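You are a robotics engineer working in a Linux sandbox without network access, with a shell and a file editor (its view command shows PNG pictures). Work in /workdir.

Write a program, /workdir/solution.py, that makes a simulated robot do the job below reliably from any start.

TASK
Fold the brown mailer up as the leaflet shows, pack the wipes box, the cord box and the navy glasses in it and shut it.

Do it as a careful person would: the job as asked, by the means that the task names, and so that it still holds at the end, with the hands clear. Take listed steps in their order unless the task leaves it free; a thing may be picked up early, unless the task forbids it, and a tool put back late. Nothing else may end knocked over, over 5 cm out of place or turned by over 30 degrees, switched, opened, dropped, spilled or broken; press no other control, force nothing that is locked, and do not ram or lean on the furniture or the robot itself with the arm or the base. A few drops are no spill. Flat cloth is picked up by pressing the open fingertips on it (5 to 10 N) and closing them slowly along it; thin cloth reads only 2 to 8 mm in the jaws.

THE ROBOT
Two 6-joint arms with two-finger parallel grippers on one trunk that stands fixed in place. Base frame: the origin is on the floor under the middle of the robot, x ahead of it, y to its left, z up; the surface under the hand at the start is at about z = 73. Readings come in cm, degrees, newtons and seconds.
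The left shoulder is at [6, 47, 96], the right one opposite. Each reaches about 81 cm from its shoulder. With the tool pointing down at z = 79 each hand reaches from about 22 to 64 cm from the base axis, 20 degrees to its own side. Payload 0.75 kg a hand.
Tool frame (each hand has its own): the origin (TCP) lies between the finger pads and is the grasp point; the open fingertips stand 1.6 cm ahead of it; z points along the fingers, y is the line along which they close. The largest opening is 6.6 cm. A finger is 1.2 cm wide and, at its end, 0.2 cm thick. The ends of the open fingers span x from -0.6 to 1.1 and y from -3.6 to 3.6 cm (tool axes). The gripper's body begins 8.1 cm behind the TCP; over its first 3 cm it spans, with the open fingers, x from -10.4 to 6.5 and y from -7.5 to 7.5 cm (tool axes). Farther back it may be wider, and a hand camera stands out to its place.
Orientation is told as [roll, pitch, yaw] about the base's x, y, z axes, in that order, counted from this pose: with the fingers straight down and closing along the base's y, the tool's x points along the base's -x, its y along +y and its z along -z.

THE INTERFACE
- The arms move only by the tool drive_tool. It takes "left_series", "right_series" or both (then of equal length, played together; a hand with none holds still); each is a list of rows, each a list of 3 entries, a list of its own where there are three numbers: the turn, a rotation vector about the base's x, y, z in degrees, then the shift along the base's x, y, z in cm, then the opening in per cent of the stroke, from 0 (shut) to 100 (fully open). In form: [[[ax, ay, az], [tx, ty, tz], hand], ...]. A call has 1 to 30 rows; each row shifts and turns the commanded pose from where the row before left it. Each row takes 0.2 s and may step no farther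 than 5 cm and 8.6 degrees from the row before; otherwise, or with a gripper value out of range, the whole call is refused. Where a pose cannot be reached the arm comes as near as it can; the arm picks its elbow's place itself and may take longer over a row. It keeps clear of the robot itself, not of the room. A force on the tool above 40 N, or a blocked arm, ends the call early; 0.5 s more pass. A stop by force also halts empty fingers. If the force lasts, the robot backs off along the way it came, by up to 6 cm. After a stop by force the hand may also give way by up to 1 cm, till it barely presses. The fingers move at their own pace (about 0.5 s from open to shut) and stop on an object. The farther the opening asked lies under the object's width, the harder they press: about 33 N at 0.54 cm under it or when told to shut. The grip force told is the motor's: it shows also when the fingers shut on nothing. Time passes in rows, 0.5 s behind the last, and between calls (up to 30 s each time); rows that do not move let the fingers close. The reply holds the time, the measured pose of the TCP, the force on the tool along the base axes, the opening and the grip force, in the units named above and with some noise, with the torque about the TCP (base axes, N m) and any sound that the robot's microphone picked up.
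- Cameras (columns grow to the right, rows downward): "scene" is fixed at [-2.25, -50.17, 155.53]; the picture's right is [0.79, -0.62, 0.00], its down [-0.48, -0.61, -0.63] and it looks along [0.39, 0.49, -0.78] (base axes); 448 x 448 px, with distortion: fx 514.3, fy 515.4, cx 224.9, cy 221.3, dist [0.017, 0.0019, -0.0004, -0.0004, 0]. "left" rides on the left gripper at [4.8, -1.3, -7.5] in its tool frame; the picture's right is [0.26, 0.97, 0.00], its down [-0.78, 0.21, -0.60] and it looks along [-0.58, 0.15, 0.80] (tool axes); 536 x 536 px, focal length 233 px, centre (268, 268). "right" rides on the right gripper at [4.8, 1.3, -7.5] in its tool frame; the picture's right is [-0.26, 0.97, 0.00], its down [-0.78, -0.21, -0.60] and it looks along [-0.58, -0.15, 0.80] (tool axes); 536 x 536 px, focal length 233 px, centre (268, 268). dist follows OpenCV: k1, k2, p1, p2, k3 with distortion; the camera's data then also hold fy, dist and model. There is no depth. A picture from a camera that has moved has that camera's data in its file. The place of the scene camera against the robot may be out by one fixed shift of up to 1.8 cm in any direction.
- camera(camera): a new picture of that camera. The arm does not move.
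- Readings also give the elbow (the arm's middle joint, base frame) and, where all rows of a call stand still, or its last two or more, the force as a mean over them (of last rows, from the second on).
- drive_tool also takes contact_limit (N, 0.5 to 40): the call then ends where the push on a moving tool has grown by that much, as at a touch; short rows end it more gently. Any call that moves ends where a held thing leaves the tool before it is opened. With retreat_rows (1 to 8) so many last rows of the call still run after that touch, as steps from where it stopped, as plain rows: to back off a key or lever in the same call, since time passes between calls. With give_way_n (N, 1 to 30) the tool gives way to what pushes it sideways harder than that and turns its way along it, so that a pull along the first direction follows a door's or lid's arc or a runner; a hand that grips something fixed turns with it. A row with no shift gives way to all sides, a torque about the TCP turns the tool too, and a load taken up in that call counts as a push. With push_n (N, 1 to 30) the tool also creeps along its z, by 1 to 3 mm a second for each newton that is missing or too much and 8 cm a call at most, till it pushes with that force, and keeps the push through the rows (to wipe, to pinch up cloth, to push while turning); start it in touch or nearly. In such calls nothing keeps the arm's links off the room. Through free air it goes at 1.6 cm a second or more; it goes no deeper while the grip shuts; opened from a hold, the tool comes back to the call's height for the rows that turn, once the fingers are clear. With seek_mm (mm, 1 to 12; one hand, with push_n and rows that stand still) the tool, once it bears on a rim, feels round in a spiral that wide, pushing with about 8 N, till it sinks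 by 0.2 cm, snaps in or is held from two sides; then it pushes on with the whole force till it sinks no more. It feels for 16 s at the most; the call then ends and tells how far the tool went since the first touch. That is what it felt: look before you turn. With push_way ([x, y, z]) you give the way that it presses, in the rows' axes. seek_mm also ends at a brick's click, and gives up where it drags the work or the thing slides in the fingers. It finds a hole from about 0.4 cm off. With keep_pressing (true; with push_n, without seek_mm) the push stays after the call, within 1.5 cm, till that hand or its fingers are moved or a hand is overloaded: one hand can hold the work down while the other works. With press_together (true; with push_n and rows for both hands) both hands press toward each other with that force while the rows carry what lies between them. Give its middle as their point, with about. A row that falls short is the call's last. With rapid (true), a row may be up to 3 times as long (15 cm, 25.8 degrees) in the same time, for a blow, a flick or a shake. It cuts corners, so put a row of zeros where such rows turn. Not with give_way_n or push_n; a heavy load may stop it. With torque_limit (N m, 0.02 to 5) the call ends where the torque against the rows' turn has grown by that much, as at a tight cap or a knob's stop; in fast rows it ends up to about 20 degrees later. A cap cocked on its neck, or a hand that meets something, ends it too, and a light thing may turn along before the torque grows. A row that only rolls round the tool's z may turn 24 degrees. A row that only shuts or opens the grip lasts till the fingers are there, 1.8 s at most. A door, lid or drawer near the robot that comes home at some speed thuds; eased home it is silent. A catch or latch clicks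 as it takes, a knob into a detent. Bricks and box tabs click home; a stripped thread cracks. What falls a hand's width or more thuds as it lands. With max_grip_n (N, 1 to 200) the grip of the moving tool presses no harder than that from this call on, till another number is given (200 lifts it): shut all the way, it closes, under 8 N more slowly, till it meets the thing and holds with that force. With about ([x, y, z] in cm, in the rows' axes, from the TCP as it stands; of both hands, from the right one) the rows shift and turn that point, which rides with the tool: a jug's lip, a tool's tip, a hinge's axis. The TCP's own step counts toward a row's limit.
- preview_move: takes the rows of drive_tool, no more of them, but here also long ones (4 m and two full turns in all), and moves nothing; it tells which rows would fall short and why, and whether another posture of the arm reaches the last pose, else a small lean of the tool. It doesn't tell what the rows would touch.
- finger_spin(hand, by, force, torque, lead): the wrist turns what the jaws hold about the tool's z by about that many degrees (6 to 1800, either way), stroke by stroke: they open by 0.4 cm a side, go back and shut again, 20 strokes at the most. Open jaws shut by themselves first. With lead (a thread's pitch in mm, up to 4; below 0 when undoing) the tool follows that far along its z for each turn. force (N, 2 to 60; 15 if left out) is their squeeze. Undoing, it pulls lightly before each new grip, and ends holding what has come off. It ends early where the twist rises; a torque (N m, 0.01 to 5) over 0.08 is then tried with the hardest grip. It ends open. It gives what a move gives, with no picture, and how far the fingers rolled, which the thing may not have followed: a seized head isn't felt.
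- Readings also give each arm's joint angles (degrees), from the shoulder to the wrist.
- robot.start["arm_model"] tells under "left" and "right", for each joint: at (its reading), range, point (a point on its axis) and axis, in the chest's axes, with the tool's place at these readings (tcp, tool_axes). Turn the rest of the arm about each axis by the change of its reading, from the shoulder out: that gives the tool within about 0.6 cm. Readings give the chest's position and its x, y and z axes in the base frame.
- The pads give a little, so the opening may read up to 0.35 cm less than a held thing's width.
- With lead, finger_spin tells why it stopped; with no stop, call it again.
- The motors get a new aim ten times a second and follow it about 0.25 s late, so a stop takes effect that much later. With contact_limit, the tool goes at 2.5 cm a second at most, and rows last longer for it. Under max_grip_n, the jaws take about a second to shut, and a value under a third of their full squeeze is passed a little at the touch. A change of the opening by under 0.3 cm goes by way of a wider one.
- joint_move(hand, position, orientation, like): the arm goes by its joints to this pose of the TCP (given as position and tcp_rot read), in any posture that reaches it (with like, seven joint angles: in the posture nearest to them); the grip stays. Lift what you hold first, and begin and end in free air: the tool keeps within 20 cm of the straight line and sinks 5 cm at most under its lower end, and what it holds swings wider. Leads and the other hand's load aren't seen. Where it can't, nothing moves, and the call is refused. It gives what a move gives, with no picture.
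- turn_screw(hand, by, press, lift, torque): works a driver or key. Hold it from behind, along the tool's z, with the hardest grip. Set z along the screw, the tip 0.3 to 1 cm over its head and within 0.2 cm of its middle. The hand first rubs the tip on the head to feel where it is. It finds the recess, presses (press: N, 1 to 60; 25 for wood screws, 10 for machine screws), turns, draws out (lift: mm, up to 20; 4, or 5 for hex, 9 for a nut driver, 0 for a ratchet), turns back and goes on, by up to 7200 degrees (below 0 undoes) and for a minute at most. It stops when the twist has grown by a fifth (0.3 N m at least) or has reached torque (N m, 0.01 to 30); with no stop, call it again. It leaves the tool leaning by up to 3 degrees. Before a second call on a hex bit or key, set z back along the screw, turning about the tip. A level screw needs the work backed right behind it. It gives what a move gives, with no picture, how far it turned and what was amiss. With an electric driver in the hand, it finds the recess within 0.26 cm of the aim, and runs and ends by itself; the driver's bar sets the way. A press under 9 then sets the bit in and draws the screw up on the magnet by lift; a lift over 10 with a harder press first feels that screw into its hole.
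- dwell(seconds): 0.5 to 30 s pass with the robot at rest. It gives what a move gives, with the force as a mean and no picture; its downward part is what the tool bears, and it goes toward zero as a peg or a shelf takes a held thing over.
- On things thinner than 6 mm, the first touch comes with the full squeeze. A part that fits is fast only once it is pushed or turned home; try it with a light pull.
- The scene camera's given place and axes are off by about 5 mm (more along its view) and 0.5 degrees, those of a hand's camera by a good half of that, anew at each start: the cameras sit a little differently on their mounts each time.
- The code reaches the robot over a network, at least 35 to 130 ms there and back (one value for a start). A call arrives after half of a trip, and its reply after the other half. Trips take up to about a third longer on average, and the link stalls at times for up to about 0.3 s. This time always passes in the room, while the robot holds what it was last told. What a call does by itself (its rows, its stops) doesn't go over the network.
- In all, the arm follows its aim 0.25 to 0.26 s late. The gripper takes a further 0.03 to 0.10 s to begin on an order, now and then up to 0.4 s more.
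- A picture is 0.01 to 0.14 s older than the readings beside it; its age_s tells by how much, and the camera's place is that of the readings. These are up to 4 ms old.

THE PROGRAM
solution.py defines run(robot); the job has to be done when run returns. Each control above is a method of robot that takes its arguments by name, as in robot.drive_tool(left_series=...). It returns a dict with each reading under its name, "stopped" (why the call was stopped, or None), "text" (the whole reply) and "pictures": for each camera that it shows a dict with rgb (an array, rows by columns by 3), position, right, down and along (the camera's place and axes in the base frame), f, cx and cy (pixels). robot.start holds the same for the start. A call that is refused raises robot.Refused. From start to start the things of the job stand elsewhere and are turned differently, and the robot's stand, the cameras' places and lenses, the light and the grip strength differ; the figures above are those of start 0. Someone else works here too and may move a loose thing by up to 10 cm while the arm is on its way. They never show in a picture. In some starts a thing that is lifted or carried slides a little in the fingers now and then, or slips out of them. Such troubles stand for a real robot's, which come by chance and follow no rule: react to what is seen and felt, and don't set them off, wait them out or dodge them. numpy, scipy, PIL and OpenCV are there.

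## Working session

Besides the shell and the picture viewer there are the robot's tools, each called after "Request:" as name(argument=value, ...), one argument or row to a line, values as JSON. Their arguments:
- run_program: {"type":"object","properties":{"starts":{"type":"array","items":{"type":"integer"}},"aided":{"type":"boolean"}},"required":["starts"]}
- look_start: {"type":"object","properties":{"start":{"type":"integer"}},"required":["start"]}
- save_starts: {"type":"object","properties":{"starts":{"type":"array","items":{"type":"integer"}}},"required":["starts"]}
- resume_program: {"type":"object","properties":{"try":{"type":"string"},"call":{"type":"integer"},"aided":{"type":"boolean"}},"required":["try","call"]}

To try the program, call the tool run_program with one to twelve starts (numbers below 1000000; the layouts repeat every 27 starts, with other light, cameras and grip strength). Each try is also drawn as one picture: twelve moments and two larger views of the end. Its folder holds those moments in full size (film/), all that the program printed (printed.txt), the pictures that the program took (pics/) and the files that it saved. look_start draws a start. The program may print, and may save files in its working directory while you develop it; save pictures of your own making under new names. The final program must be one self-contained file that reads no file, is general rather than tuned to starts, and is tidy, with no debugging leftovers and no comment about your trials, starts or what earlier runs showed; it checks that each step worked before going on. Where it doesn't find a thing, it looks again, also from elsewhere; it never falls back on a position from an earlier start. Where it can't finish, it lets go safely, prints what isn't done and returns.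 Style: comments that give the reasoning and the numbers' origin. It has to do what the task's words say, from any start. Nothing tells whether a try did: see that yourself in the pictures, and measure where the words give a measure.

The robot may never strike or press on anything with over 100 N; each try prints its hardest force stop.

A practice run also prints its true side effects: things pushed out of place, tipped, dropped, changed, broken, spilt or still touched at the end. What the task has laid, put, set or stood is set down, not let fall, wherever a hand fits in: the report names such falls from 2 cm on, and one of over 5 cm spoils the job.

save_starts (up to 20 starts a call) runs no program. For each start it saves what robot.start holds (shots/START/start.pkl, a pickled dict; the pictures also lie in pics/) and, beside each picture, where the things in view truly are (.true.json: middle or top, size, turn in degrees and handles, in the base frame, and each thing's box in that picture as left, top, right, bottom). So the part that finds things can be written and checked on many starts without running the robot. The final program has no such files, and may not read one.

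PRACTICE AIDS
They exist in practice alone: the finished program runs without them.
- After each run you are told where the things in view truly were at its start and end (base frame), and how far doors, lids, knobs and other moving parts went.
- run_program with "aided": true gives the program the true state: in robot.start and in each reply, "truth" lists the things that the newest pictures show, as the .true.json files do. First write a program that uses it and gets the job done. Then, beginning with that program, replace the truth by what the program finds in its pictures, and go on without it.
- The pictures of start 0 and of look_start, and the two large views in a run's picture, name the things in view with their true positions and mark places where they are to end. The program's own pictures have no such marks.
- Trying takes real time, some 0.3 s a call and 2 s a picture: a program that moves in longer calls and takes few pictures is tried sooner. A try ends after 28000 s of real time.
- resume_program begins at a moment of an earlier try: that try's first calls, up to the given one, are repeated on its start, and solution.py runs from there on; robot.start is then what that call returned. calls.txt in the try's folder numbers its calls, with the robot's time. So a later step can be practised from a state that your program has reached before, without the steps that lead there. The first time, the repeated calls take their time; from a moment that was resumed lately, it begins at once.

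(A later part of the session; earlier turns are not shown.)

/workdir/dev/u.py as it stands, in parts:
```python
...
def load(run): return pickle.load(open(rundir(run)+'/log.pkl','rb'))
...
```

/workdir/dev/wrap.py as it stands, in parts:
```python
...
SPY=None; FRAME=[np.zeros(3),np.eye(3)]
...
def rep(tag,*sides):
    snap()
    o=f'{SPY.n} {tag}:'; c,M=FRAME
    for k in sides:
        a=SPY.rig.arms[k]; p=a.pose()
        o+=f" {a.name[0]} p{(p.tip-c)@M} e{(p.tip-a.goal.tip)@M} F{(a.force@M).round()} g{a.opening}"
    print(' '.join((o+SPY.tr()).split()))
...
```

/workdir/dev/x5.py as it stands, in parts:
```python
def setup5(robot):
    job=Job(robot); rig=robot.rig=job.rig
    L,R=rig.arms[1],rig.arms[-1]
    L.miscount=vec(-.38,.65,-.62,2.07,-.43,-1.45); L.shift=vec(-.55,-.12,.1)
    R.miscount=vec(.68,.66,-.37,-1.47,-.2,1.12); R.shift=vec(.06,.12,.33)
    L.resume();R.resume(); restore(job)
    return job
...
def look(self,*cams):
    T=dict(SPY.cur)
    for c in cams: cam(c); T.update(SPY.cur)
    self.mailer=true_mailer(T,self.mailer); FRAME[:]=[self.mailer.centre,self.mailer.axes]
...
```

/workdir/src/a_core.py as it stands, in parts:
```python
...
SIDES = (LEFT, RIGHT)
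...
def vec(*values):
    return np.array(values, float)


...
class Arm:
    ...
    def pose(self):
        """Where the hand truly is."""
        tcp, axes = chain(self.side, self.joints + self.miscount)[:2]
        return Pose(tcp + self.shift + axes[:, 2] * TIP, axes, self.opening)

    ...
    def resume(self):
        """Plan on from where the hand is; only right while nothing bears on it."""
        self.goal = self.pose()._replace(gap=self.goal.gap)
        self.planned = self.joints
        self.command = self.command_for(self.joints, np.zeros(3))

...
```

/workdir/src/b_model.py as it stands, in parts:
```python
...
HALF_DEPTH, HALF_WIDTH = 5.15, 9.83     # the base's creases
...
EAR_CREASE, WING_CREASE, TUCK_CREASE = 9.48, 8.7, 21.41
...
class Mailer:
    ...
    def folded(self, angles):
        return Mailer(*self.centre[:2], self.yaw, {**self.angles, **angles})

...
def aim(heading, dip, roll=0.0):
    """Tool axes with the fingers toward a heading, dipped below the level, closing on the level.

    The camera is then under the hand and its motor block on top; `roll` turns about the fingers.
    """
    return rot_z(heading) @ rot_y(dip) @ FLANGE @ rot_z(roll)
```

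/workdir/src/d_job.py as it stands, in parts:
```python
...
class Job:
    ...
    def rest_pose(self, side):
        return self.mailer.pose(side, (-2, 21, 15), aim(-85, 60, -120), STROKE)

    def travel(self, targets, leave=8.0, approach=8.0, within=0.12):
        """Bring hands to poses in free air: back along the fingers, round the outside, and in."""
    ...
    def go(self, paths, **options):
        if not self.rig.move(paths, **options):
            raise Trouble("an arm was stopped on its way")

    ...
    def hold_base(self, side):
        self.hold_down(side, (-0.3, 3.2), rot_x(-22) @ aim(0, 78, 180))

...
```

```bash
cd /workdir && cat dev/wrap.py dev/x5.py; for f in e22 e25 e26 e27; do echo "--- $f"; cat dev/$f.py; done; cat dev/dry.py dev/chk.py
```

```text
# ================= dev only =================
import pickle, base64, zlib, traceback
np.set_printoptions(precision=2,suppress=True,linewidth=200)
class Spy:
    def __init__(s,robot,n0=0):
        s.r=robot; s.start=robot.start; s.Refused=robot.Refused; s.n=n0; s.log=[dict(robot.start,kind='start',n=n0)]; s.seen={}; s.note(robot.start); s.rig=None; s.job=None; s.states={}
    def note(s,r):
        s.cur={}
        for q in r.get('truth') or []: s.seen[q['name']]=q; s.cur[q['name']]=q
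    def __getattr__(s,name):
        f=getattr(s.r,name)
        def g(**kw):
            r=f(**kw); s.n+=1; d=dict(r,kind=name,n=s.n); s.note(r)
            if s.rig: d['goal']={k:tuple(a.goal) for k,a in s.rig.arms.items()}
            s.log.append(d)
            if name!='camera':
                ex=[l[:170] for l in r['text'].split('\n') if not l.startswith(('left_','right_','chest','time_s')) and 'joints allow' not in l and 'stops so far' not in l]
                if ex: print('  #',s.n,ex)
            return r
        return g
    def save(s): pickle.dump(s.log,open('log.pkl','wb')); pickle.dump(s.states,open('states.pkl','wb'))
    def tr(s):
        o=''
        q=s.cur.get('brown mailer')
        if q: o+=f" | M{q['centre']} {q['yaw']+90:.0f} t{q['tilt']}"
        for n,q in sorted(s.cur.items()):
            if 'now' in q and 'mailer' in n and abs(q['now'])>0.9: o+=f" {''.join(w[0] for w in n.split()[2:])}={q['now']:.0f}"
        return o
SPY=None; FRAME=[np.zeros(3),np.eye(3)]
def snap():
    j=SPY.job
    if j: SPY.states[SPY.n]=pickle.dumps(({k:a.__dict__ for k,a in j.arms.items()},j.mailer.__dict__ if j.mailer else None,{k:v for k,v in j.__dict__.items() if isinstance(v,(int,float,str,list,set))}))
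def restore(j):
    SPY.job=j
    if 'STATE' not in globals(): return False
    A,M,O=pickle.loads(zlib.decompress(base64.b64decode(STATE)))
    for k in A: j.arms[k].__dict__.update(A[k]); j.arms[k].goal=Pose(*j.arms[k].goal)
    if M: j.mailer=Mailer(0,0,0); j.mailer.__dict__.update(M); FRAME[:]=[j.mailer.centre,j.mailer.axes]
    j.__dict__.update(O); return True
Pose.__reduce__=lambda s:(tuple,(list(s),))
def rep(tag,*sides):
    snap()
    o=f'{SPY.n} {tag}:'; c,M=FRAME
    for k in sides:
        a=SPY.rig.arms[k]; p=a.pose()
        o+=f" {a.name[0]} p{(p.tip-c)@M} e{(p.tip-a.goal.tip)@M} F{(a.force@M).round()} g{a.opening}"
    print(' '.join((o+SPY.tr()).split()))
def run(robot):
    global SPY
    SPY=Spy(robot,globals().get('N0',0))
    try: main(SPY)
    except Trouble as e: rep('ABORT '+str(e),1,-1)
    finally: SPY.save()
def DBG(rig,rows):
    k=next(iter(rows)); a=rig.arms[k]; p0=a.read_tcp.copy(); f0=a.force
    r=rig.robot.drive_tool(**{NAME[k]+'_series':[[[0,0,0],[0,0,0],min(100,a.opening/6.6*100)]]*3})
    print('after stop: moved',vec(*r[a.name+'_position'])-p0,f0,r[a.name+'_wrist_force'],r[NAME[-k]+'_wrist_force'])
def setup5(robot):
    job=Job(robot); rig=robot.rig=job.rig
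    L,R=rig.arms[1],rig.arms[-1]
    L.miscount=vec(-.38,.65,-.62,2.07,-.43,-1.45); L.shift=vec(-.55,-.12,.1)
    R.miscount=vec(.68,.66,-.37,-1.47,-.2,1.12); R.shift=vec(.06,.12,.33)
    L.resume();R.resume(); restore(job)
    return job
def cam(*n):
    for c in n: SPY.camera(camera=c)
TN={'front':'front wall','back':'back wall','lid':'lid','tuck':'tuck flap'}
for s_ in SIDES: TN.update({(k,s_):NAME[s_]+' '+v for k,v in{'back ear':'back ear','front ear':'front ear','outer':'outer wall','top':'wall top','inner':'inner wall','wing':'lid wing'}.items()})
def true_mailer(T,old=None):
    ang=dict(old.angles) if old else {}
    ang.update({k:T['brown mailer '+v]['now'] for k,v in TN.items() if 'brown mailer '+v in T})
    if 'brown mailer' not in T: return old.folded(ang)
    q=T['brown mailer']; yaw=wrap(q['yaw']+90); c=vec(*q['centre'][:2]); ys=[yaw]; cs=[c]
    for k in('front','back',('outer',1),('outer',-1)):
        t=T.get('brown mailer '+TN[k])
        if t:
            o=PANELS[k].out*PANELS[k].at; d=vec(*t['pivot'][:2])-c; cs.append(c+d-(rot_z(yaw)@o)[:2])
            if k[0]=='outer': ys.append(yaw+wrap(atan2(d[1],d[0])-atan2(o[1],o[0])-yaw))
    return Mailer(*np.mean(cs,0),np.mean(ys),ang)
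def look(self,*cams):
    T=dict(SPY.cur)
    for c in cams: cam(c); T.update(SPY.cur)
    self.mailer=true_mailer(T,self.mailer); FRAME[:]=[self.mailer.centre,self.mailer.axes]
Job.look=look
def need(job,k,lo):
    job.look('left','right','scene'); snap(); print(SPY.n,'look',show(job.mailer))
    if job.mailer.angles[k]<lo: raise Trouble(f'{k} only {job.mailer.angles[k]}')
def show(m): return f'M{m.centre[:2]} {m.yaw:.1f} '+' '.join(f"{n if isinstance(n,str) else ''.join(w[0] for w in n[0].split())+NAME[n[1]][0].upper()}={a:.0f}" for n,a in m.angles.items() if abs(a)>2)
--- e22
def main(robot):
    self=job=setup5(robot); job.look('scene'); side=1; mailer=job.mailer
    def hook(angle, force=0.0, clear=0.0):
        radius, depth = (WALL, 1.2) if angle < 105 else (5.2, 0)
        edge = mailer.folded({"front": angle}).point("front", -HALF_DEPTH - radius, 5.5, 0)
        return mailer.pose(side, edge - clear * X, rot_y(-4 - 0.15 * min(angle,135)) @ aim(-90, 75, 180), STROKE,
                           force * unit((np.interp(angle,(135,165),(1,0.2)), 0, np.interp(angle, (20, 90, 135), (0.4, 0, -1.5)))),
                           (-CORNER, STROKE / 2 + 0.1, -depth))
    self.rig.place({side:[raised(hook(62,clear=0.8),3),hook(62,clear=0.8)]})
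    for a,f in((148,12),(154,16),(160,20),(166,25)):
        self.go({side: [hook(80, 2), hook(95, 3), hook(115, 4), hook(135, 5), hook(a, f)]}, pace=0.8, rest=2); rep(f'{a}',side)
        self.go({side: [hook(135), hook(110), hook(85), hook(62, clear=0.8)]}, pace=1.5, free=True); rep('off')
    job.look('scene','left')
--- e25
def main(robot):
    self=job=setup5(robot); job.look(); side=1
    job.fold_ear(1,-1); job.look('left')
    job.right_wall(1,-1); job.right_wall(1,1)
    self.travel({1:self.rest_pose(1)},approach=0,within=2); job.look('left','right','scene'); rep(show(job.mailer))
    job.prise([side],('inner',1),(-2.3,22.95),-Y,rot_x(-10)@aim(0,84),(CORNER,3.3,0),52,8)
    job.look('right')
    job.raise_side(side); job.look('right'); rep(show(job.mailer))
--- e26
def main(robot):
    self=job=setup5(robot); job.look(); side=1; L=self.arms[side]
    job.prise(side,('inner',1),(-2.3,22.95),-Y,rot_x(-10)@aim(0,84),52,8)
    job.look('scene','left'); rep(show(job.mailer))
    if job.mailer.angles['inner',1]<5: return
    job.raise_side(side); job.look('right'); rep(show(job.mailer))
    job.roll_side(side)
    self.go({side:[self.on_roll(side,(90,88,55),(-1,-10),0)]},pace=0.3,rest=2); rep('pressed',side)
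    job.look('right')
    for g in(1.5,0.7):
        self.go({side:[L.goal._replace(gap=g)]},rest=2); rep(f'gap {g}',side)
    for l in(6,0,-4):
        self.go({side:[self.on_roll(side,(90,90,90),(-1,-10),0,lean=l)._replace(gap=0.7)]},pace=0.3,rest=2); rep(f'lean {l}',side)
    job.look('left','right'); rep('look')
    self.go({side:[self.on_roll(side,(90,90,90),(0,0),0,lean=0)._replace(gap=3)]},pace=0.3,rest=2); rep(f'open',side)
--- e27
def main(robot):
    self=job=setup5(robot); job.look(); side=1; L=self.arms[side]
    C=lambda u,z,dip,gap,f=0:self.mailer.pose(side,(u,EAR_CREASE,z),aim(0,dip,180),gap,-f*Z)
    self.go({side:[C(-1.5,5.5,70,4.5),C(3.3,5,55,4.5),C(3.3,3.2,55,4.0)]},pace=0.7); rep('down',side)
    self.go({side:[C(3.3,3.2,55,0.85)]},rest=3); rep('pinched',side)
    for z in(2.7,2.2,1.7,1.2,0.8):
        self.go({side:[C(3.3,z,55,0.88,4)]},pace=0.3,rest=2); rep(f'{z}',side)
        if L.force[2]>22: break
    job.look('left','right'); rep('look')
    self.go({side:[C(3.3,3.2,55,2.5)]},pace=0.5,rest=2); rep(f'open',side)
# dry run of an experiment with a perfect robot; prints clearances.  python3 dev/dry.py "code"
exec(open('/workdir/dev/chk.py').read())
exec(open('/workdir/src/d_job.py').read())
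class FakeRig:
    def __init__(s):
        s.arms={}
        for k in SIDES:
            a=s.arms[k]=Arm.__new__(Arm); a.side=k; a.name=NAME[k]; a.miscount=np.zeros(6); a.shift=np.zeros(3); a.force=np.zeros(3); a.opening=0
            a.pose=lambda a=a:a.goal
        s.heard=''
    def move(s,paths,**k):
        paths={k:[p] if isinstance(p,Pose) else p for k,p in paths.items()}
        for i in range(max(map(len,paths.values()))):
            for k,p in paths.items(): s.arms[k].goal=p[min(i,len(p)-1)]
            k=next(iter(paths)); chk(str((s.arms[k].goal.tip-job.mailer.centre).round(1)),job.mailer,{k:a.goal for k,a in s.arms.items()})
        return True
    place=move
def rep(t,*a): print('--',t)
job=Job.__new__(Job); job.rig=FakeRig(); job.arms=job.rig.arms; job.look=lambda *a,**k:None
EARS=lambda a:{(k,s):a for k in('back ear','front ear') for s in SIDES}
SIDEW=lambda a:{(k,s):a for k in('outer','top','inner') for s in SIDES}
def start(m):
    job.mailer=m
    for k in SIDES: job.arms[k].goal=job.rest_pose(k)
exec(sys.argv[1])
import sys,glob,itertools
exec(''.join(open(f).read() for f in sorted(glob.glob('/workdir/src/[ab]_*.py'))))
from scipy.spatial import ConvexHull, cKDTree
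np.set_printoptions(precision=1,suppress=True,linewidth=200)
def bx(x,y,z): return np.array(list(itertools.product(x,y,z)),float)
def parts(side,gap):
    o=gap/2; P={}
    for s in(1,-1):
        P['fin%+d'%s]=np.vstack([bx((-.55,.55),(s*o,s*(o+.2)),(1.6,)),bx((-1.7,1.6),(s*(o+.3),s*(o+2.1)),(-2.4,)),bx((-2.6,2.7),(s*(o+.6),s*(o+2.85)),(-5,)),bx((-2.8,2.7),(s*(o+.7),s*(o+2.85)),(-7.7,))])
    P['rail']=bx((-3,3),(-7.5,7.5),(-7.9,-12))
    P['block']=bx((-10.8,-5.5),(-2.1,2.1),(-9,-14.5)); P['stalk']=bx((-6,-3),(-1.5,1.5),(-11,-14))
    y=-1.3*side; P['cam']=bx((3,6.6),(y-.9,y+.9),(-7.1,-9.5)); P['wrist']=bx((-3.2,3),(-3,3),(-12,-22))
    return P
_c={}
def hull(V):
    Hh=ConvexHull(V); pts=[]
    for s in Hh.simplices:
        a,b,c=V[s]; n=int(max(np.linalg.norm(a-b),np.linalg.norm(a-c),np.linalg.norm(b-c))/.5)+1
        pts+=[a+(b-a)*i/n+(c-a)*j/n for i in range(n+1) for j in range(n+1-i)]
    pts=np.array(pts); _,i=np.unique(np.round(pts/.3),axis=0,return_index=True)
    return np.vstack([V,pts[i]])
def cloud(side,pose):
    k=(side,round(pose.gap*2)/2)
    if k not in _c:
        P=parts(*k); c=[hull(v) for v in P.values()]
        _c[k]=np.vstack(c)-Z*TIP,np.concatenate([[n]*len(x) for n,x in zip(P,c)])
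    pts,lab=_c[k]; lab=np.where(pts[:,2]>-1.5,'tip',lab); pts=pts@pose.axes.T+pose.tip
    q=solve_joints(side,pose.tip-pose.axes[:,2]*TIP,pose.axes)
    t,_,o,a=chain(side,q); e,w=o[2],o[3]; n1=a[1]; n2=np.cross(a[3],n1)
    fa=np.array([e+(w-e)*t+3.2*(n1*np.cos(k)+n2*np.sin(k)) for t in np.linspace(0,1.05,22) for k in np.arange(0,6.28,.52)])
    return np.vstack([pts,fa]),np.r_[lab,['fore']*len(fa)],q
def pdist(pts,m):
    out={}
    for n,(A_,o) in m.frames().items():
        l=(pts-o)@A_; O=PANELS[n].outline; E=np.roll(O,-1,0)-O; N=np.c_[E[:,1],-E[:,0]]/np.linalg.norm(E,axis=1)[:,None]
        d=((l[:,None,:2]-O)*N).sum(2).max(1); z=abs(l[:,2]-.15)-.15
        out[n]=np.where(z<.2,np.where(d<0,np.where(z<0,d,z),np.hypot(d,np.maximum(z,0))),np.hypot(np.maximum(d,0),z))
    return out
def chk(tag,m,poses,lim=1.2):
    C={s:cloud(s,p) for s,p in poses.items()}; o=f'{tag}:'
    for s,(pts,lab,q) in C.items():
        o+=f' [{NAME[s][0]} q{q.round().astype(int)}'+('!!' if ((q<JOINT_LOW+2)|(q>JOINT_HIGH-2)).any() or q[4]<14 else '')
        D=pdist(pts,m); D['table']=pts[:,2]-73
        d=np.c_[pts[:,0]-17.6,np.maximum(pts[:,2]-83.3,77.3-pts[:,2])]; D['slab']=np.linalg.norm(np.maximum(d,0),axis=1)+np.minimum(d.max(1),0)
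        for n,d in D.items():
            for l in set(lab[d<lim])-{'tip'}: o+=f" {l}/{n if isinstance(n,str) else n[0]}={d[lab==l].min():.1f}" if not(l.startswith('fin') and d[lab==l].min()>.1) else ''
        o+=']'
    if len(C)==2:
        d,i=cKDTree(C[1][0]).query(C[-1][0]); j=d.argmin(); o+=f' hands {d[j]:.1f} {C[1][1][i[j]]}/{C[-1][1][j]}'
    print(' '.join(o.split()))
def clear(m,s,pose,skip=()):
    pts,lab,q=cloud(s,pose); k=~np.isin(lab,['tip','fin+1','fin-1']); pts=pts[k][::3]
    D=pdist(pts,m); d=np.c_[pts[:,0]-17.6,np.maximum(pts[:,2]-83.3,77.3-pts[:,2])]
    return min(min(v.min() for n,v in D.items() if n not in skip),(pts[:,2]-73).min(),(np.linalg.norm(np.maximum(d,0),axis=1)+np.minimum(d.max(1),0)).min()),q
def search(ways,hds,dips,rolls,side=1,top=8,skip=(),other=None):
    res=[]; tree=cKDTree(cloud(-side,other)[0]) if other else None
    for o in itertools.product(hds,dips,rolls):
        worst=9; qs=[]
        for m,f in ways:
            p=f(aim(*o)); c,q=clear(m,side,p,skip); qs.append(q.round().astype(int))
            if tree: c=min(c,tree.query(cloud(side,p)[0][::5])[0].min())
            worst=min(worst,c,(q[4]-10)/5,((q-JOINT_LOW).min())/4,((JOINT_HIGH-q).min())/4)
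            if worst<-.5: break
        if np.ptp(np.array(qs)[:,5])>150: worst=-1
        res.append((round(worst,1),o,qs[0],qs[-1]))
    for r in sorted(res,key=lambda r:-r[0])[:top]: print(*r)
```

```bash
cd /workdir; ./p 80
```

```text
170 down: l p[2.7 9.36 2.54] e[-0.6 -0.12 -0.66] F[-0. 0. 1.] g4.03 | M[36.9, 1.0, 73.1] 4 t0 bw=80 fw=89 lbe=89 lfe=89 liw=95 llw=1 low=89 lwt=63 rbe=77 rfe=84
171 pinched: l p[2.73 9.42 2.51] e[-0.57 -0.06 -0.69] F[-2. 2. 2.] g0.93 | M[36.9, 1.0, 73.1] 4 t0 bw=81 fw=89 lbe=90 lfe=90 liw=112 llw=1 low=90 lwt=68 rbe=77 rfe=84
172 2.7: l p[2.74 9.46 1.91] e[-0.56 -0.02 -0.79] F[-0. 1. 3.] g0.93 | M[36.9, 1.0, 73.1] 4 t0 bw=81 fw=89 lbe=90 lfe=90 liw=113 llw=1 low=90 lwt=67 rbe=77 rfe=84
173 2.2: l p[2.7 9.44 1.37] e[-0.6 -0.04 -0.83] F[-0. -0. 3.] g0.93 | M[36.9, 1.0, 73.1] 4 t0 bw=81 fw=89 lbe=90 lfe=90 liw=112 llw=1 low=90 lwt=68 rbe=77 rfe=84
174 1.7: l p[2.69 9.45 0.79] e[-0.61 -0.03 -0.91] F[-1. -1. 4.] g0.93 | M[36.9, 1.0, 73.1] 4 t0 bw=81 fw=89 lbe=90 lfe=90 liw=112 llw=1 low=90 lwt=68 rbe=77 rfe=84
175 1.2: l p[2.65 9.45 0.33] e[-0.65 -0.03 -0.87] F[-0. -1. 4.] g0.93 | M[36.9, 1.0, 73.1] 4 t0 bw=81 fw=89 lbe=90 lfe=90 liw=112 llw=1 low=90 lwt=68 rbe=77 rfe=84
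176 0.8: l p[2.68 9.43 0.28] e[-0.62 -0.05 -0.52] F[-5. 4. 12.] g0.93 | M[36.9, 1.0, 73.1] 4 t0 bw=81 fw=89 lbe=90 lfe=90 liw=112 llw=1 low=90 lwt=68 rbe=77 rfe=84
178 look: | M[36.9, 1.0, 73.1] 4 t0 bw=81 fw=89 lbe=90 lfe=90 liw=112 llw=1 low=90 lwt=68 rbe=77 rfe=84
179 open: l p[2.6 9.84 2.07] e[-0.7 0.36 -1.13] F[ 0. -3. -2.] g2.55 | M[36.9, 1.0, 73.1] 4 t0 bw=81 fw=89 lbe=89 lfe=90 liw=111 llw=1 low=90 lwt=64 rbe=77 rfe=84
```

```bash
cd /workdir && ls runs/046_start5 runs/046_start5/pics runs/046_start5/film; cat dev/mont.py; python3 dev/mont.py l -2: 2 600; python3 - <<'P'
import pickle
L=pickle.load(open('runs/046_start5/log.pkl','rb'))
for q in L[-1]['truth']:
    if 'mailer' in q['name'] and ('left' in q['name'] or 'wall' not in q['name']): print(q)
P
```

```text
runs/046_start5:
calls.txt
film
film.png
log.pkl
pics
printed.txt
solution.py
states.pkl

runs/046_start5/film:
00_318s.png
01_318s.png
02_336s.png
03_336s.png
04_336s.png
05_354s.png
06_354s.png
07_376s.png
08_376s.png
09_376s.png
10_386s.png
11_386s.png

runs/046_start5/pics:
222_left.json
222_left.png
223_right.json
223_right.png
#!/usr/bin/env python3
# mont.py RUN [a:b | list] [cols] [size]  -> out/m.png ; hand pictures are turned upright
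import sys,glob,os
import numpy as np, cv2
run=sys.argv[1]
d=sorted(glob.glob('runs/%03d_start%s'%(int(run.split('_')[0]),(run+'_*').split('_')[1])))[0] if run!='l' else sorted(glob.glob('runs/*'),key=lambda p:int(p.split('/')[1].split('_')[0]))[-1]
fs=sorted(glob.glob(d+'/pics/*.png'),key=lambda p:(int(os.path.basename(p).split('_')[0]),p))
sel=sys.argv[2] if len(sys.argv)>2 else ':'
if '@' in sel:
    sel,c=sel.split('@'); fs=[f for f in fs if os.path.basename(f).split('_')[1][0] in c]
num=lambda f:int(os.path.basename(f).split('_')[0])
if sel=='film': fs=sorted(glob.glob(d+'/film/*.png'))
elif ':' in sel: fs=eval(f'fs[{sel}]')
elif '-' in sel:
    a,b=map(int,sel.split('-')); fs=[f for f in fs if a<=num(f)<=b]
else: fs=[f for f in fs if num(f) in list(map(int,sel.split(',')))]
cols=int(sys.argv[3]) if len(sys.argv)>3 else 3
S=int(sys.argv[4]) if len(sys.argv)>4 else 448
ims=[]
for f in fs:
    im=cv2.imread(f)
    if 'scene' not in f and 'film' not in f: im=im[::-1,::-1]
    im=cv2.resize(im,(S,S),interpolation=cv2.INTER_AREA if S<im.shape[0] else cv2.INTER_CUBIC)
    im=(255*(im/255.)**0.75).astype(np.uint8)
    cv2.putText(im,os.path.basename(f)[:-4],(3,14),0,0.5,(0,255,255),1)
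    ims.append(im)
while len(ims)%cols: ims.append(ims[0]*0)
cv2.imwrite('out/m.png',np.vstack([np.hstack(ims[i:i+cols]) for i in range(0,len(ims),cols)]))
print(d,len(fs))
runs/046_start5 2
{'name': 'brown mailer', 'centre': [36.9, 1.0, 73.1], 'size': [19.6, 10.3, 0.3], 'yaw': -86.0, 'tilt': 0, 'foot_top_z': [73.0, 73.3]}
{'name': 'brown mailer inside', 'top': [37.3, 1.0, 73.3], 'size': [15.2, 7.6], 'yaw': -86.0}
{'name': 'brown mailer left back ear', 'centre': [39.6, 10.7, 76.5], 'handles': [[37.8, 10.6, 76.4]], 'moves': 'turns', 'axis': [0.16, 0.01, 0.99], 'pivot': [41.8, 10.9, 76.3], 'now': 89.4, 'shut_open': [90.0, 0.0]}
{'name': 'brown mailer left outer wall', 'centre': [36.2, 10.8, 76.3], 'moves': 'turns', 'axis': [1.0, 0.07, 0.0], 'pivot': [36.2, 10.8, 73.1], 'now': 89.8, 'shut_open': [90.0, 0.0]}
{'name': 'brown mailer left inner wall', 'centre': [36.2, 9.9, 76.7], 'handles': [[36.2, 9.7, 74.4]], 'moves': 'turns', 'axis': [1.0, 0.07, 0.0], 'pivot': [36.2, 10.2, 79.8], 'now': 111.0, 'shut_open': [90.0, 0.0]}
{'name': 'brown mailer left wall top', 'centre': [36.2, 10.5, 79.6], 'moves': 'turns', 'axis': [1.0, 0.07, 0.0], 'pivot': [36.2, 10.8, 79.4], 'now': 63.8, 'shut_open': [90.0, 0.0]}
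{'name': 'brown mailer left front ear', 'centre': [33.2, 10.3, 76.2], 'handles': [[34.9, 10.4, 75.9]], 'moves': 'turns', 'axis': [0.02, 0.0, -1.0], 'pivot': [31.0, 10.1, 76.4], 'now': 89.5, 'shut_open': [90.0, 0.0]}
{'name': 'brown mailer right front ear', 'centre': [34.6, -8.9, 76.2], 'handles': [[36.3, -9.0, 75.9]], 'moves': 'turns', 'axis': [-0.02, 0.0, 1.0], 'pivot': [32.4, -8.8, 76.4], 'now': 83.9, 'shut_open': [90.0, 0.0]}
{'name': 'brown mailer right back ear', 'centre': [41.1, -8.7, 76.5], 'handles': [[39.4, -9.2, 76.4]], 'moves': 'turns', 'axis': [-0.16, -0.01, -0.99], 'pivot': [43.2, -8.0, 76.3], 'now': 77.2, 'shut_open': [90.0, 0.0]}
{'name': 'brown mailer left lid wing', 'centre': [44.3, 12.6, 83.9], 'handles': [[44.5, 14.9, 84.8]], 'moves': 'turns', 'axis': [0.42, 0.03, 0.91], 'pivot': [44.4, 10.3, 83.7], 'now': 1.1, 'shut_open': [90.0, 0.0]}
```

View /workdir/out/m.png

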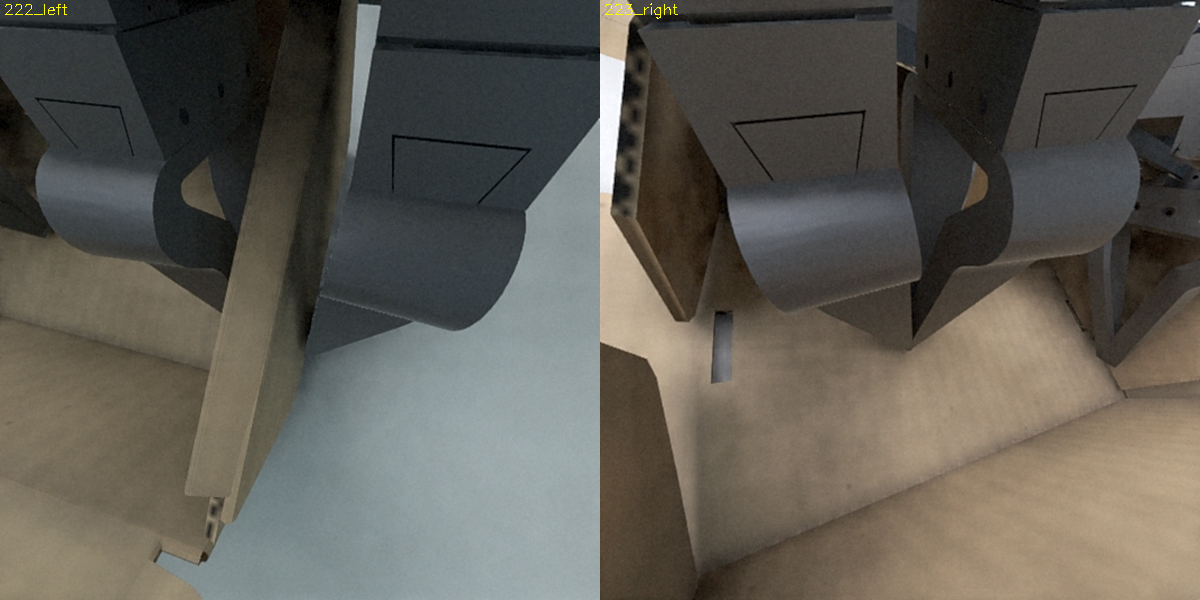

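```bash
cd /workdir && cat > dev/e28.py <<'E'
def main(robot):
    self=job=setup5(robot); job.look(); side=1; L=self.arms[side]; mailer=self.mailer
    C=lambda u,z,dip,gap,f=0:self.mailer.pose(side,(u,EAR_CREASE,z),aim(0,dip,180),gap,-f*Z)
    def push(angle, force=0.0, clear=0.0):
        point = mailer.folded({'back': angle}).point('back', HALF_DEPTH + 3.6, EAR_CREASE, -0.9 - clear)
        return mailer.pose(-1, point, aim(-90, 31, -20), push=-force * X, spot=(0, 0, -1.5))
    self.travel({-1:push(80,clear=1.0)},approach=5,within=0.3); rep('there',-1)
    self.go({-1:[push(80),push(93,3)]},pace=0.5,rest=1); rep('pushed',*SIDES)
    for z,g in((3.2,0.75),(2.6,0.75),(2.0,0.75),(2.0,0.65),(1.4,0.65),(0.8,0.65),(0.2,0.65)):
        self.go({side:[C(3.3,z,55,g,4)]},pace=0.3,rest=2); rep(f'{z} {g} {SPY.log[-1]["left_finger_force"]}',side)
        if L.force[2]>28: break
    job.look('left','right'); rep('look')
    self.go({side:[C(3.3,3.2,55,3.5)]},pace=0.5,rest=2); rep(f'open',side)
    self.go({side:[C(3.3,9,55,3.5)]},pace=1.5,rest=2); rep(f'up',side)
    job.look('left','scene')
E
./mk e28 46 171
```

```text
(no output)
```

Request:
resume_program(
  try="046_start5",
  call=171,
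  aided=true,
)

```text
start 5: the program ran to its end; ended at 401 s after 17 calls; force stops 0; side effects: order box back is still touched; order box right dust is still touched; picture: runs/047_start5/film.png
truly, at the start (base frame, cm): brown mailer middle [33.8, 1.3, 73.1], turned -87.0 degrees; wipes box middle [56.7, -19.9, 73.8], turned 136.0 degrees; brown mailer inside top [34.2, 1.4, 73.3], turned -87.0 degrees; cord box middle [57.9, 21.3, 73.8], turned 0.0 degrees; navy glasses middle [33.9, -26.8, 74.3], turned -11.0 degrees; brown mailer left outer wall middle [33.1, 14.3, 73.1], turned to -0.0 degrees (shut 90.0, open 0.0); brown mailer left back ear middle [41.3, 13.5, 73.1], turned to 0.0 degrees (shut 90.0, open 0.0); brown mailer left wall top middle [32.9, 17.8, 73.1], turned to -0.0 degrees (shut 90.0, open 0.0); brown mailer back wall middle [42.1, 1.8, 73.1], turned to -0.0 degrees (shut 90.0, open 0.0); brown mailer left front ear middle [25.0, 12.6, 73.1], turned to -0.0 degrees (shut 90.0, open 0.0); brown mailer front wall middle [25.5, 0.9, 73.1], turned to -0.0 degrees (shut 90.0, open 0.0); navy glasses right temple middle [33.5, -25.9, 73.8], turned to 87.6 degrees (shut 88.0, open 0.0); brown mailer left inner wall middle [32.7, 21.2, 73.1], turned to -0.0 degrees (shut 90.0, open 0.0); navy glasses left temple middle [34.5, -26.0, 73.2], turned to 85.0 degrees (shut 85.0, open 0.0); brown mailer left lid wing middle [49.6, 13.2, 73.1], turned to 0.0 degrees (shut 90.0, open 0.0); orange sunglasses middle [39.6, -44.9, 73.9], turned -87.0 degrees
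truly, at the end (base frame, cm): brown mailer middle [36.1, 1.4, 73.2], turned -90.0 degrees; wipes box middle [56.7, -19.9, 73.8], turned 136.0 degrees; cord box middle [57.9, 21.3, 73.8], turned 0.0 degrees; navy glasses middle [33.9, -26.8, 74.3], turned -11.0 degrees; brown mailer right back ear middle [39.4, -8.5, 76.4], turned to 77.2 degrees (shut 90.0, open 0.0); brown mailer left wall top middle [36.1, 11.0, 79.6], turned to 72.8 degrees (shut 90.0, open 0.0); brown mailer left lid wing middle [43.9, 12.5, 84.0], turned to 1.1 degrees (shut 90.0, open 0.0); brown mailer left back ear middle [39.3, 11.0, 76.4], turned to 89.5 degrees (shut 90.0, open 0.0); brown mailer left inner wall middle [36.1, 10.6, 76.6], turned to 106.2 degrees (shut 90.0, open 0.0); brown mailer left outer wall middle [36.1, 11.3, 76.3], turned to 89.8 degrees (shut 90.0, open 0.0); brown mailer right lid wing middle [43.9, -9.6, 84.0], turned to -0.0 degrees (shut 90.0, open 0.0); brown mailer right outer wall middle [36.1, -11.6, 73.2], turned to 0.0 degrees (shut 90.0, open 0.0); brown mailer back wall middle [41.6, 1.4, 76.3], turned to 83.3 degrees (shut 90.0, open 0.0); brown mailer right front ear middle [33.1, -8.3, 76.2], turned to 83.8 degrees (shut 90.0, open 0.0); brown mailer lid middle [43.9, 1.5, 84.0], turned to -16.3 degrees (shut 90.0, open 0.0); brown mailer right inner wall middle [36.0, -18.4, 73.2], turned to 0.6 degrees (shut 90.0, open 0.0)
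truly, parts that move: brown mailer left outer wall turns from 90 (shut) to 0 (open) degrees: -0 at the start, -0 to 90.3 on the way, 89.8 at the end; brown mailer left back ear turns from 90 (shut) to 0 (open) degrees: 0 at the start, 0 to 90 on the way, 89.5 at the end; brown mailer left wall top turns from 90 (shut) to 0 (open) degrees: -0 at the start, -0 to 73.9 on the way, 72.8 at the end; brown mailer back wall turns from 90 (shut) to 0 (open) degrees: -0 at the start, -0 to 83.3 on the way, 83.3 at the end; brown mailer left front ear turns from 90 (shut) to 0 (open) degrees: -0 at the start, -0 to -0 on the way, -0 at the end; brown mailer front wall turns from 90 (shut) to 0 (open) degrees: -0 at the start, -0 to 88.7 on the way, 88.6 at the end; navy glasses right temple turns from 88 (shut) to 0 (open) degrees: 87.6 at the start, 87.6 to 87.6 on the way, 87.6 at the end; brown mailer left inner wall turns from 90 (shut) to 0 (open) degrees: -0 at the start, -0 to 112.5 on the way, 106.2 at the end
174 there: r p[ 8. -8.27 2.69] e[0. 0. 0.] F[-1. -1. 1.] g0.0 | M[37.3, 1.0, 73.1] 6 t0 bw=81 fw=89 lbe=90 liw=112 llw=1 low=90 lwt=68 rbe=77 rfe=84
175 pushed: l p[2.8 9.51 2.46] e[-0.43 0.01 -0.74] F[-1. 2. 2.] g0.95 r p[ 5.55 -8.46 2.43] e[-0.46 -0.26 -0.59] F[ 2. -1. -2.] g0.0 | M[36.4, 1.2, 73.2] 1 t0 bw=81 fw=89 lbe=90 liw=112 llw=1 low=90 lwt=68 rbe=77 rfe=84
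176 3.2 0.75 14.7: l p[2.81 9.54 2.45] e[-0.49 0.06 -0.75] F[-3. 3. 7.] g0.88 | M[36.4, 1.2, 73.2] 1 t0 bw=81 fw=89 lbe=90 liw=112 llw=1 low=90 lwt=68 rbe=77 rfe=84
177 2.6 0.75 14.9: l p[2.93 9.48 2.35] e[-0.37 0. -0.25] F[-7. 6. 15.] g0.9 | M[36.5, 1.2, 73.2] 1 t0 bw=81 fw=89 lbe=90 liw=112 llw=1 low=90 lwt=68 rbe=77 rfe=84
178 2.0 0.75 15.2: l p[3.06 9.49 1.95] e[-0.24 0.01 -0.05] F[-5. 5. 16.] g0.9 | M[36.5, 1.2, 73.2] 1 t0 bw=81 fw=89 lbe=90 liw=111 llw=1 low=90 lwt=69 rbe=77 rfe=84
179 2.0 0.65 15.1: l p[3.07 9.5 1.93] e[-0.23 0.02 -0.07] F[-5. 5. 16.] g0.9 | M[36.5, 1.2, 73.2] 1 t0 bw=81 fw=89 lbe=90 liw=111 llw=1 low=90 lwt=69 rbe=77 rfe=84
180 1.4 0.65 14.6: l p[3.21 9.48 1.37] e[-0.09 -0. -0.03] F[-4. 5. 17.] g0.9 | M[36.5, 1.2, 73.2] 1 t0 bw=82 fw=89 lbe=90 liw=109 llw=1 low=90 lwt=71 rbe=77 rfe=84
181 0.8 0.65 15.2: l p[3.3 9.48 0.84] e[0. 0. 0.04] F[-3. 5. 17.] g0.9 | M[36.5, 1.2, 73.2] 1 t0 bw=82 fw=89 lbe=90 liw=108 llw=1 low=90 lwt=72 rbe=77 rfe=84
182 0.2 0.65 15.2: l p[3.39 9.48 0.33] e[0.09 0. 0.13] F[-3. 4. 17.] g0.9 | M[36.5, 1.2, 73.2] 1 t0 bw=82 fw=89 lbe=90 liw=106 llw=1 low=90 lwt=74 rbe=77 rfe=84
184 look: | M[36.5, 1.2, 73.2] 1 t0 bw=82 lbe=90 liw=106 llw=1 low=90 lwt=74 rbe=77 rfe=84
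185 open: l p[ 2.85 10.03 2.12] e[-0.45 0.55 -1.08] F[ 1. -2. -2.] g3.5 | M[36.1, 1.4, 73.2] 0 t0 bw=83 lbe=90 liw=106 llw=1 low=90 lwt=73 rbe=77 rfe=84
186 up: l p[2.95 9.89 8.01] e[-0.35 0.41 -0.99] F[-0. 0. -1.] g3.5 | M[36.1, 1.4, 73.2] 0 t0 bw=83 lbe=90 liw=106 llw=1 low=90 lwt=73 rbe=77 rfe=84
```

```bash
cd /workdir && cat > dev/e29.py <<'E'
def main(robot):
    self=job=setup5(robot); job.look(); side=1; L=self.arms[side]
    for a in self.arms.values(): a.resume()
    self.go({-1:[self.arms[-1].goal._replace(tip=self.arms[-1].goal.tip+vec(1.5,0,0.8))]},free=True)
    self.travel({1:self.rest_pose(1)},approach=0,within=2)
    job.hold_base(-1); job.look('right'); mailer=self.mailer
    def top(z,f=0,u=0): return mailer.pose(1,(u,9.25,z),aim(-90,60,180),0,-f*Z)
    def presstop():
        self.travel({1:top(8)},approach=4); 
        for f in (5,12,20):
            self.go({1:[top(6.6,f)]},pace=0.4,rest=2); rep(f'top {f}',1)
        self.go({1:[top(8)]},pace=0.6,free=True); rep('off')
    presstop()
    def push(angle, force=0.0, clear=0.0):
        point = mailer.folded({'back': angle}).point('back', HALF_DEPTH + 5.2, EAR_CREASE, -0.9 - clear)
        return mailer.pose(1, point, aim(-100, 31, -20), push=-force * X, spot=(0, 0, -2.0))
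    self.travel({1:push(82,clear=1.2)},approach=5,within=0.3); rep('there',1)
    for f in (2,5,8):
        self.go({1:[push(91,f)]},pace=0.5,rest=1); rep(f'pushed {f}',1)
    self.go({1:[push(82,clear=1)]},pace=0.6,free=True); rep('off')
    job.look('right'); mailer=self.mailer
    presstop()
    job.look('right','scene'); rep('end')
E
./mk e29 47 186
```

```text
(no output)
```

Request:
resume_program(
  try="047_start5",
  call=186,
  aided=true,
)

```text
start 5: the program ran to its end; ended at 463 s after 33 calls; force stops 0; side effects: order box is still touched; picture: runs/048_start5/film.png
truly, at the start (base frame, cm): brown mailer middle [33.8, 1.3, 73.1], turned -87.0 degrees; wipes box middle [56.7, -19.9, 73.8], turned 136.0 degrees; brown mailer inside top [34.2, 1.4, 73.3], turned -87.0 degrees; cord box middle [57.9, 21.3, 73.8], turned 0.0 degrees; navy glasses middle [33.9, -26.8, 74.3], turned -11.0 degrees; brown mailer left outer wall middle [33.1, 14.3, 73.1], turned to -0.0 degrees (shut 90.0, open 0.0); brown mailer left back ear middle [41.3, 13.5, 73.1], turned to 0.0 degrees (shut 90.0, open 0.0); brown mailer left wall top middle [32.9, 17.8, 73.1], turned to -0.0 degrees (shut 90.0, open 0.0); brown mailer back wall middle [42.1, 1.8, 73.1], turned to -0.0 degrees (shut 90.0, open 0.0); brown mailer left front ear middle [25.0, 12.6, 73.1], turned to -0.0 degrees (shut 90.0, open 0.0); brown mailer front wall middle [25.5, 0.9, 73.1], turned to -0.0 degrees (shut 90.0, open 0.0); navy glasses right temple middle [33.5, -25.9, 73.8], turned to 87.6 degrees (shut 88.0, open 0.0); brown mailer left inner wall middle [32.7, 21.2, 73.1], turned to -0.0 degrees (shut 90.0, open 0.0); navy glasses left temple middle [34.5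, -26.0, 73.2], turned to 85.0 degrees (shut 85.0, open 0.0); brown mailer left lid wing middle [49.6, 13.2, 73.1], turned to 0.0 degrees (shut 90.0, open 0.0); orange sunglasses middle [39.6, -44.9, 73.9], turned -87.0 degrees
truly, at the end (base frame, cm): brown mailer middle [36.5, 1.9, 73.1], turned -85.0 degrees; wipes box middle [56.7, -19.9, 73.8], turned 136.0 degrees; brown mailer inside top [36.9, 1.9, 73.3], turned -85.0 degrees; cord box middle [57.9, 21.3, 73.8], turned 0.0 degrees; navy glasses middle [33.9, -26.8, 74.3], turned -11.0 degrees; brown mailer left wall top middle [35.6, 11.4, 79.5], turned to 78.4 degrees (shut 90.0, open 0.0); brown mailer right front ear middle [34.3, -8.1, 76.2], turned to 83.8 degrees (shut 90.0, open 0.0); brown mailer front wall middle [31.2, 1.4, 76.3], turned to 87.6 degrees (shut 90.0, open 0.0); brown mailer left inner wall middle [35.7, 11.0, 76.5], turned to 100.8 degrees (shut 90.0, open 0.0); brown mailer left outer wall middle [35.6, 11.7, 76.3], turned to 89.7 degrees (shut 90.0, open 0.0); brown mailer left lid wing middle [41.7, 13.4, 84.3], turned to -1.2 degrees (shut 90.0, open 0.0); brown mailer left back ear middle [38.4, 11.6, 76.1], turned to 89.5 degrees (shut 90.0, open 0.0); brown mailer right back ear middle [40.2, -7.8, 76.1], turned to 77.1 degrees (shut 90.0, open 0.0); brown mailer back wall middle [41.5, 2.4, 76.3], turned to 91.2 degrees (shut 90.0, open 0.0); brown mailer right outer wall middle [37.6, -11.0, 73.2], turned to 0.1 degrees (shut 90.0, open 0.0); brown mailer lid middle [42.7, 2.5, 84.3], turned to -15.3 degrees (shut 90.0, open 0.0)
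truly, parts that move: brown mailer left outer wall turns from 90 (shut) to 0 (open) degrees: -0 at the start, -0 to 90.4 on the way, 89.7 at the end; brown mailer left back ear turns from 90 (shut) to 0 (open) degrees: 0 at the start, 0 to 90.2 on the way, 89.5 at the end; brown mailer left wall top turns from 90 (shut) to 0 (open) degrees: -0 at the start, -0 to 79.5 on the way, 78.4 at the end; brown mailer back wall turns from 90 (shut) to 0 (open) degrees: -0 at the start, -0 to 91.2 on the way, 91.2 at the end; brown mailer left front ear turns from 90 (shut) to 0 (open) degrees: -0 at the start, -0 to -0 on the way, -0 at the end; brown mailer front wall turns from 90 (shut) to 0 (open) degrees: -0 at the start, -0 to 88.7 on the way, 87.6 at the end; navy glasses right temple turns from 88 (shut) to 0 (open) degrees: 87.6 at the start, 87.6 to 87.6 on the way, 87.6 at the end; brown mailer left inner wall turns from 90 (shut) to 0 (open) degrees: -0 at the start, -0 to 112.5 on the way, 100.8 at the end
199 top 5: l p[-0.17 9.29 6.68] e[-0.17 0.04 0.08] F[-0. 2. 10.] g0.0 | M[36.7, 1.8, 73.1] 4 t0 bw=83 fw=88 lbe=90 liw=107 llw=1 low=90 lwt=72 l=-16 rbe=77 rfe=84
  # 200 ['heard: click']
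200 top 12: l p[-0.16 9.26 6.64] e[-0.16 0.01 0.04] F[-2. 4. 17.] g0.0 | M[36.7, 1.8, 73.1] 4 t0 bw=83 fw=88 lbe=90 liw=100 llw=1 low=90 lwt=79 l=-16 rbe=77 rfe=84
201 top 20: l p[-0.15 9.28 6.63] e[-0.15 0.03 0.03] F[-1. 2. 24.] g0.0 | M[36.7, 1.8, 73.1] 4 t0 bw=83 fw=88 lbe=90 liw=100 llw=1 low=90 lwt=79 l=-16 rbe=77 rfe=84
202 off: | M[36.7, 1.8, 73.1] 4 t0 bw=83 fw=88 lbe=89 liw=100 llw=1 low=90 lwt=80 l=-16 rbe=77 rfe=84
204 there: l p[7.82 7.72 4.01] e[0. 0. 0.] F[-1. 2. 1.] g0.0 | M[36.7, 1.8, 73.1] 4 t0 bw=86 fw=88 lbe=89 liw=100 llw=3 low=90 lwt=80 l=-16 rbe=77 rfe=84
205 pushed 2: l p[5.93 8.07 3.98] e[ 0.12 0.28 -0.35] F[ 5. -1. -3.] g0.0 | M[36.6, 1.8, 73.1] 4 t0 bw=91 fw=88 lbe=90 liw=101 llw=10 low=90 lwt=79 l=-12 rbe=77 rfe=84
206 pushed 5: l p[5.85 8.11 3.99] e[ 0.04 0.32 -0.34] F[ 5. -0. -1.] g0.0 | M[36.6, 1.9, 73.1] 5 t0 bw=91 fw=88 lbe=90 liw=101 llw=10 low=90 lwt=79 l=-12 rbe=77 rfe=84
207 pushed 8: l p[5.7 8.14 4. ] e[-0.12 0.35 -0.34] F[ 7. 1. -2.] g0.0 | M[36.5, 1.9, 73.1] 5 t0 bw=91 fw=88 lbe=90 liw=101 llw=10 low=90 lwt=79 l=-12 rbe=77 rfe=84
208 off: | M[36.5, 1.9, 73.1] 5 t0 bw=91 fw=88 lbe=90 liw=101 llw=-1 low=90 lwt=79 l=-15 rbe=77 rfe=84
214 top 5: l p[-0.2 9.47 6.6 ] e[-0.2 0.22 0. ] F[-2. 1. 9.] g0.0 | M[36.5, 1.9, 73.1] 5 t0 bw=91 fw=88 lbe=90 liw=101 llw=-1 low=90 lwt=78 l=-15 rbe=77 rfe=84
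215 top 12: l p[-0.19 9.43 6.58] e[-0.19 0.18 -0.02] F[-2. 3. 17.] g0.0 | M[36.5, 1.9, 73.1] 5 t0 bw=91 fw=88 lbe=90 liw=101 llw=-1 low=90 lwt=78 l=-15 rbe=77 rfe=84
216 top 20: l p[-0.17 9.46 6.58] e[-0.17 0.21 -0.02] F[-2. 1. 25.] g0.0 | M[36.5, 1.9, 73.1] 5 t0 bw=91 fw=88 lbe=90 liw=101 llw=-1 low=90 lwt=78 l=-15 rbe=77 rfe=84
217 off: | M[36.5, 1.9, 73.1] 5 t0 bw=91 fw=88 lbe=90 liw=101 llw=-1 low=90 lwt=78 l=-15 rbe=77 rfe=84
219 end: | M[36.5, 1.9, 73.1] 5 t0 bw=91 fw=88 lbe=90 liw=101 llw=-1 low=90 lwt=78 l=-15 rbe=77 rfe=84
```

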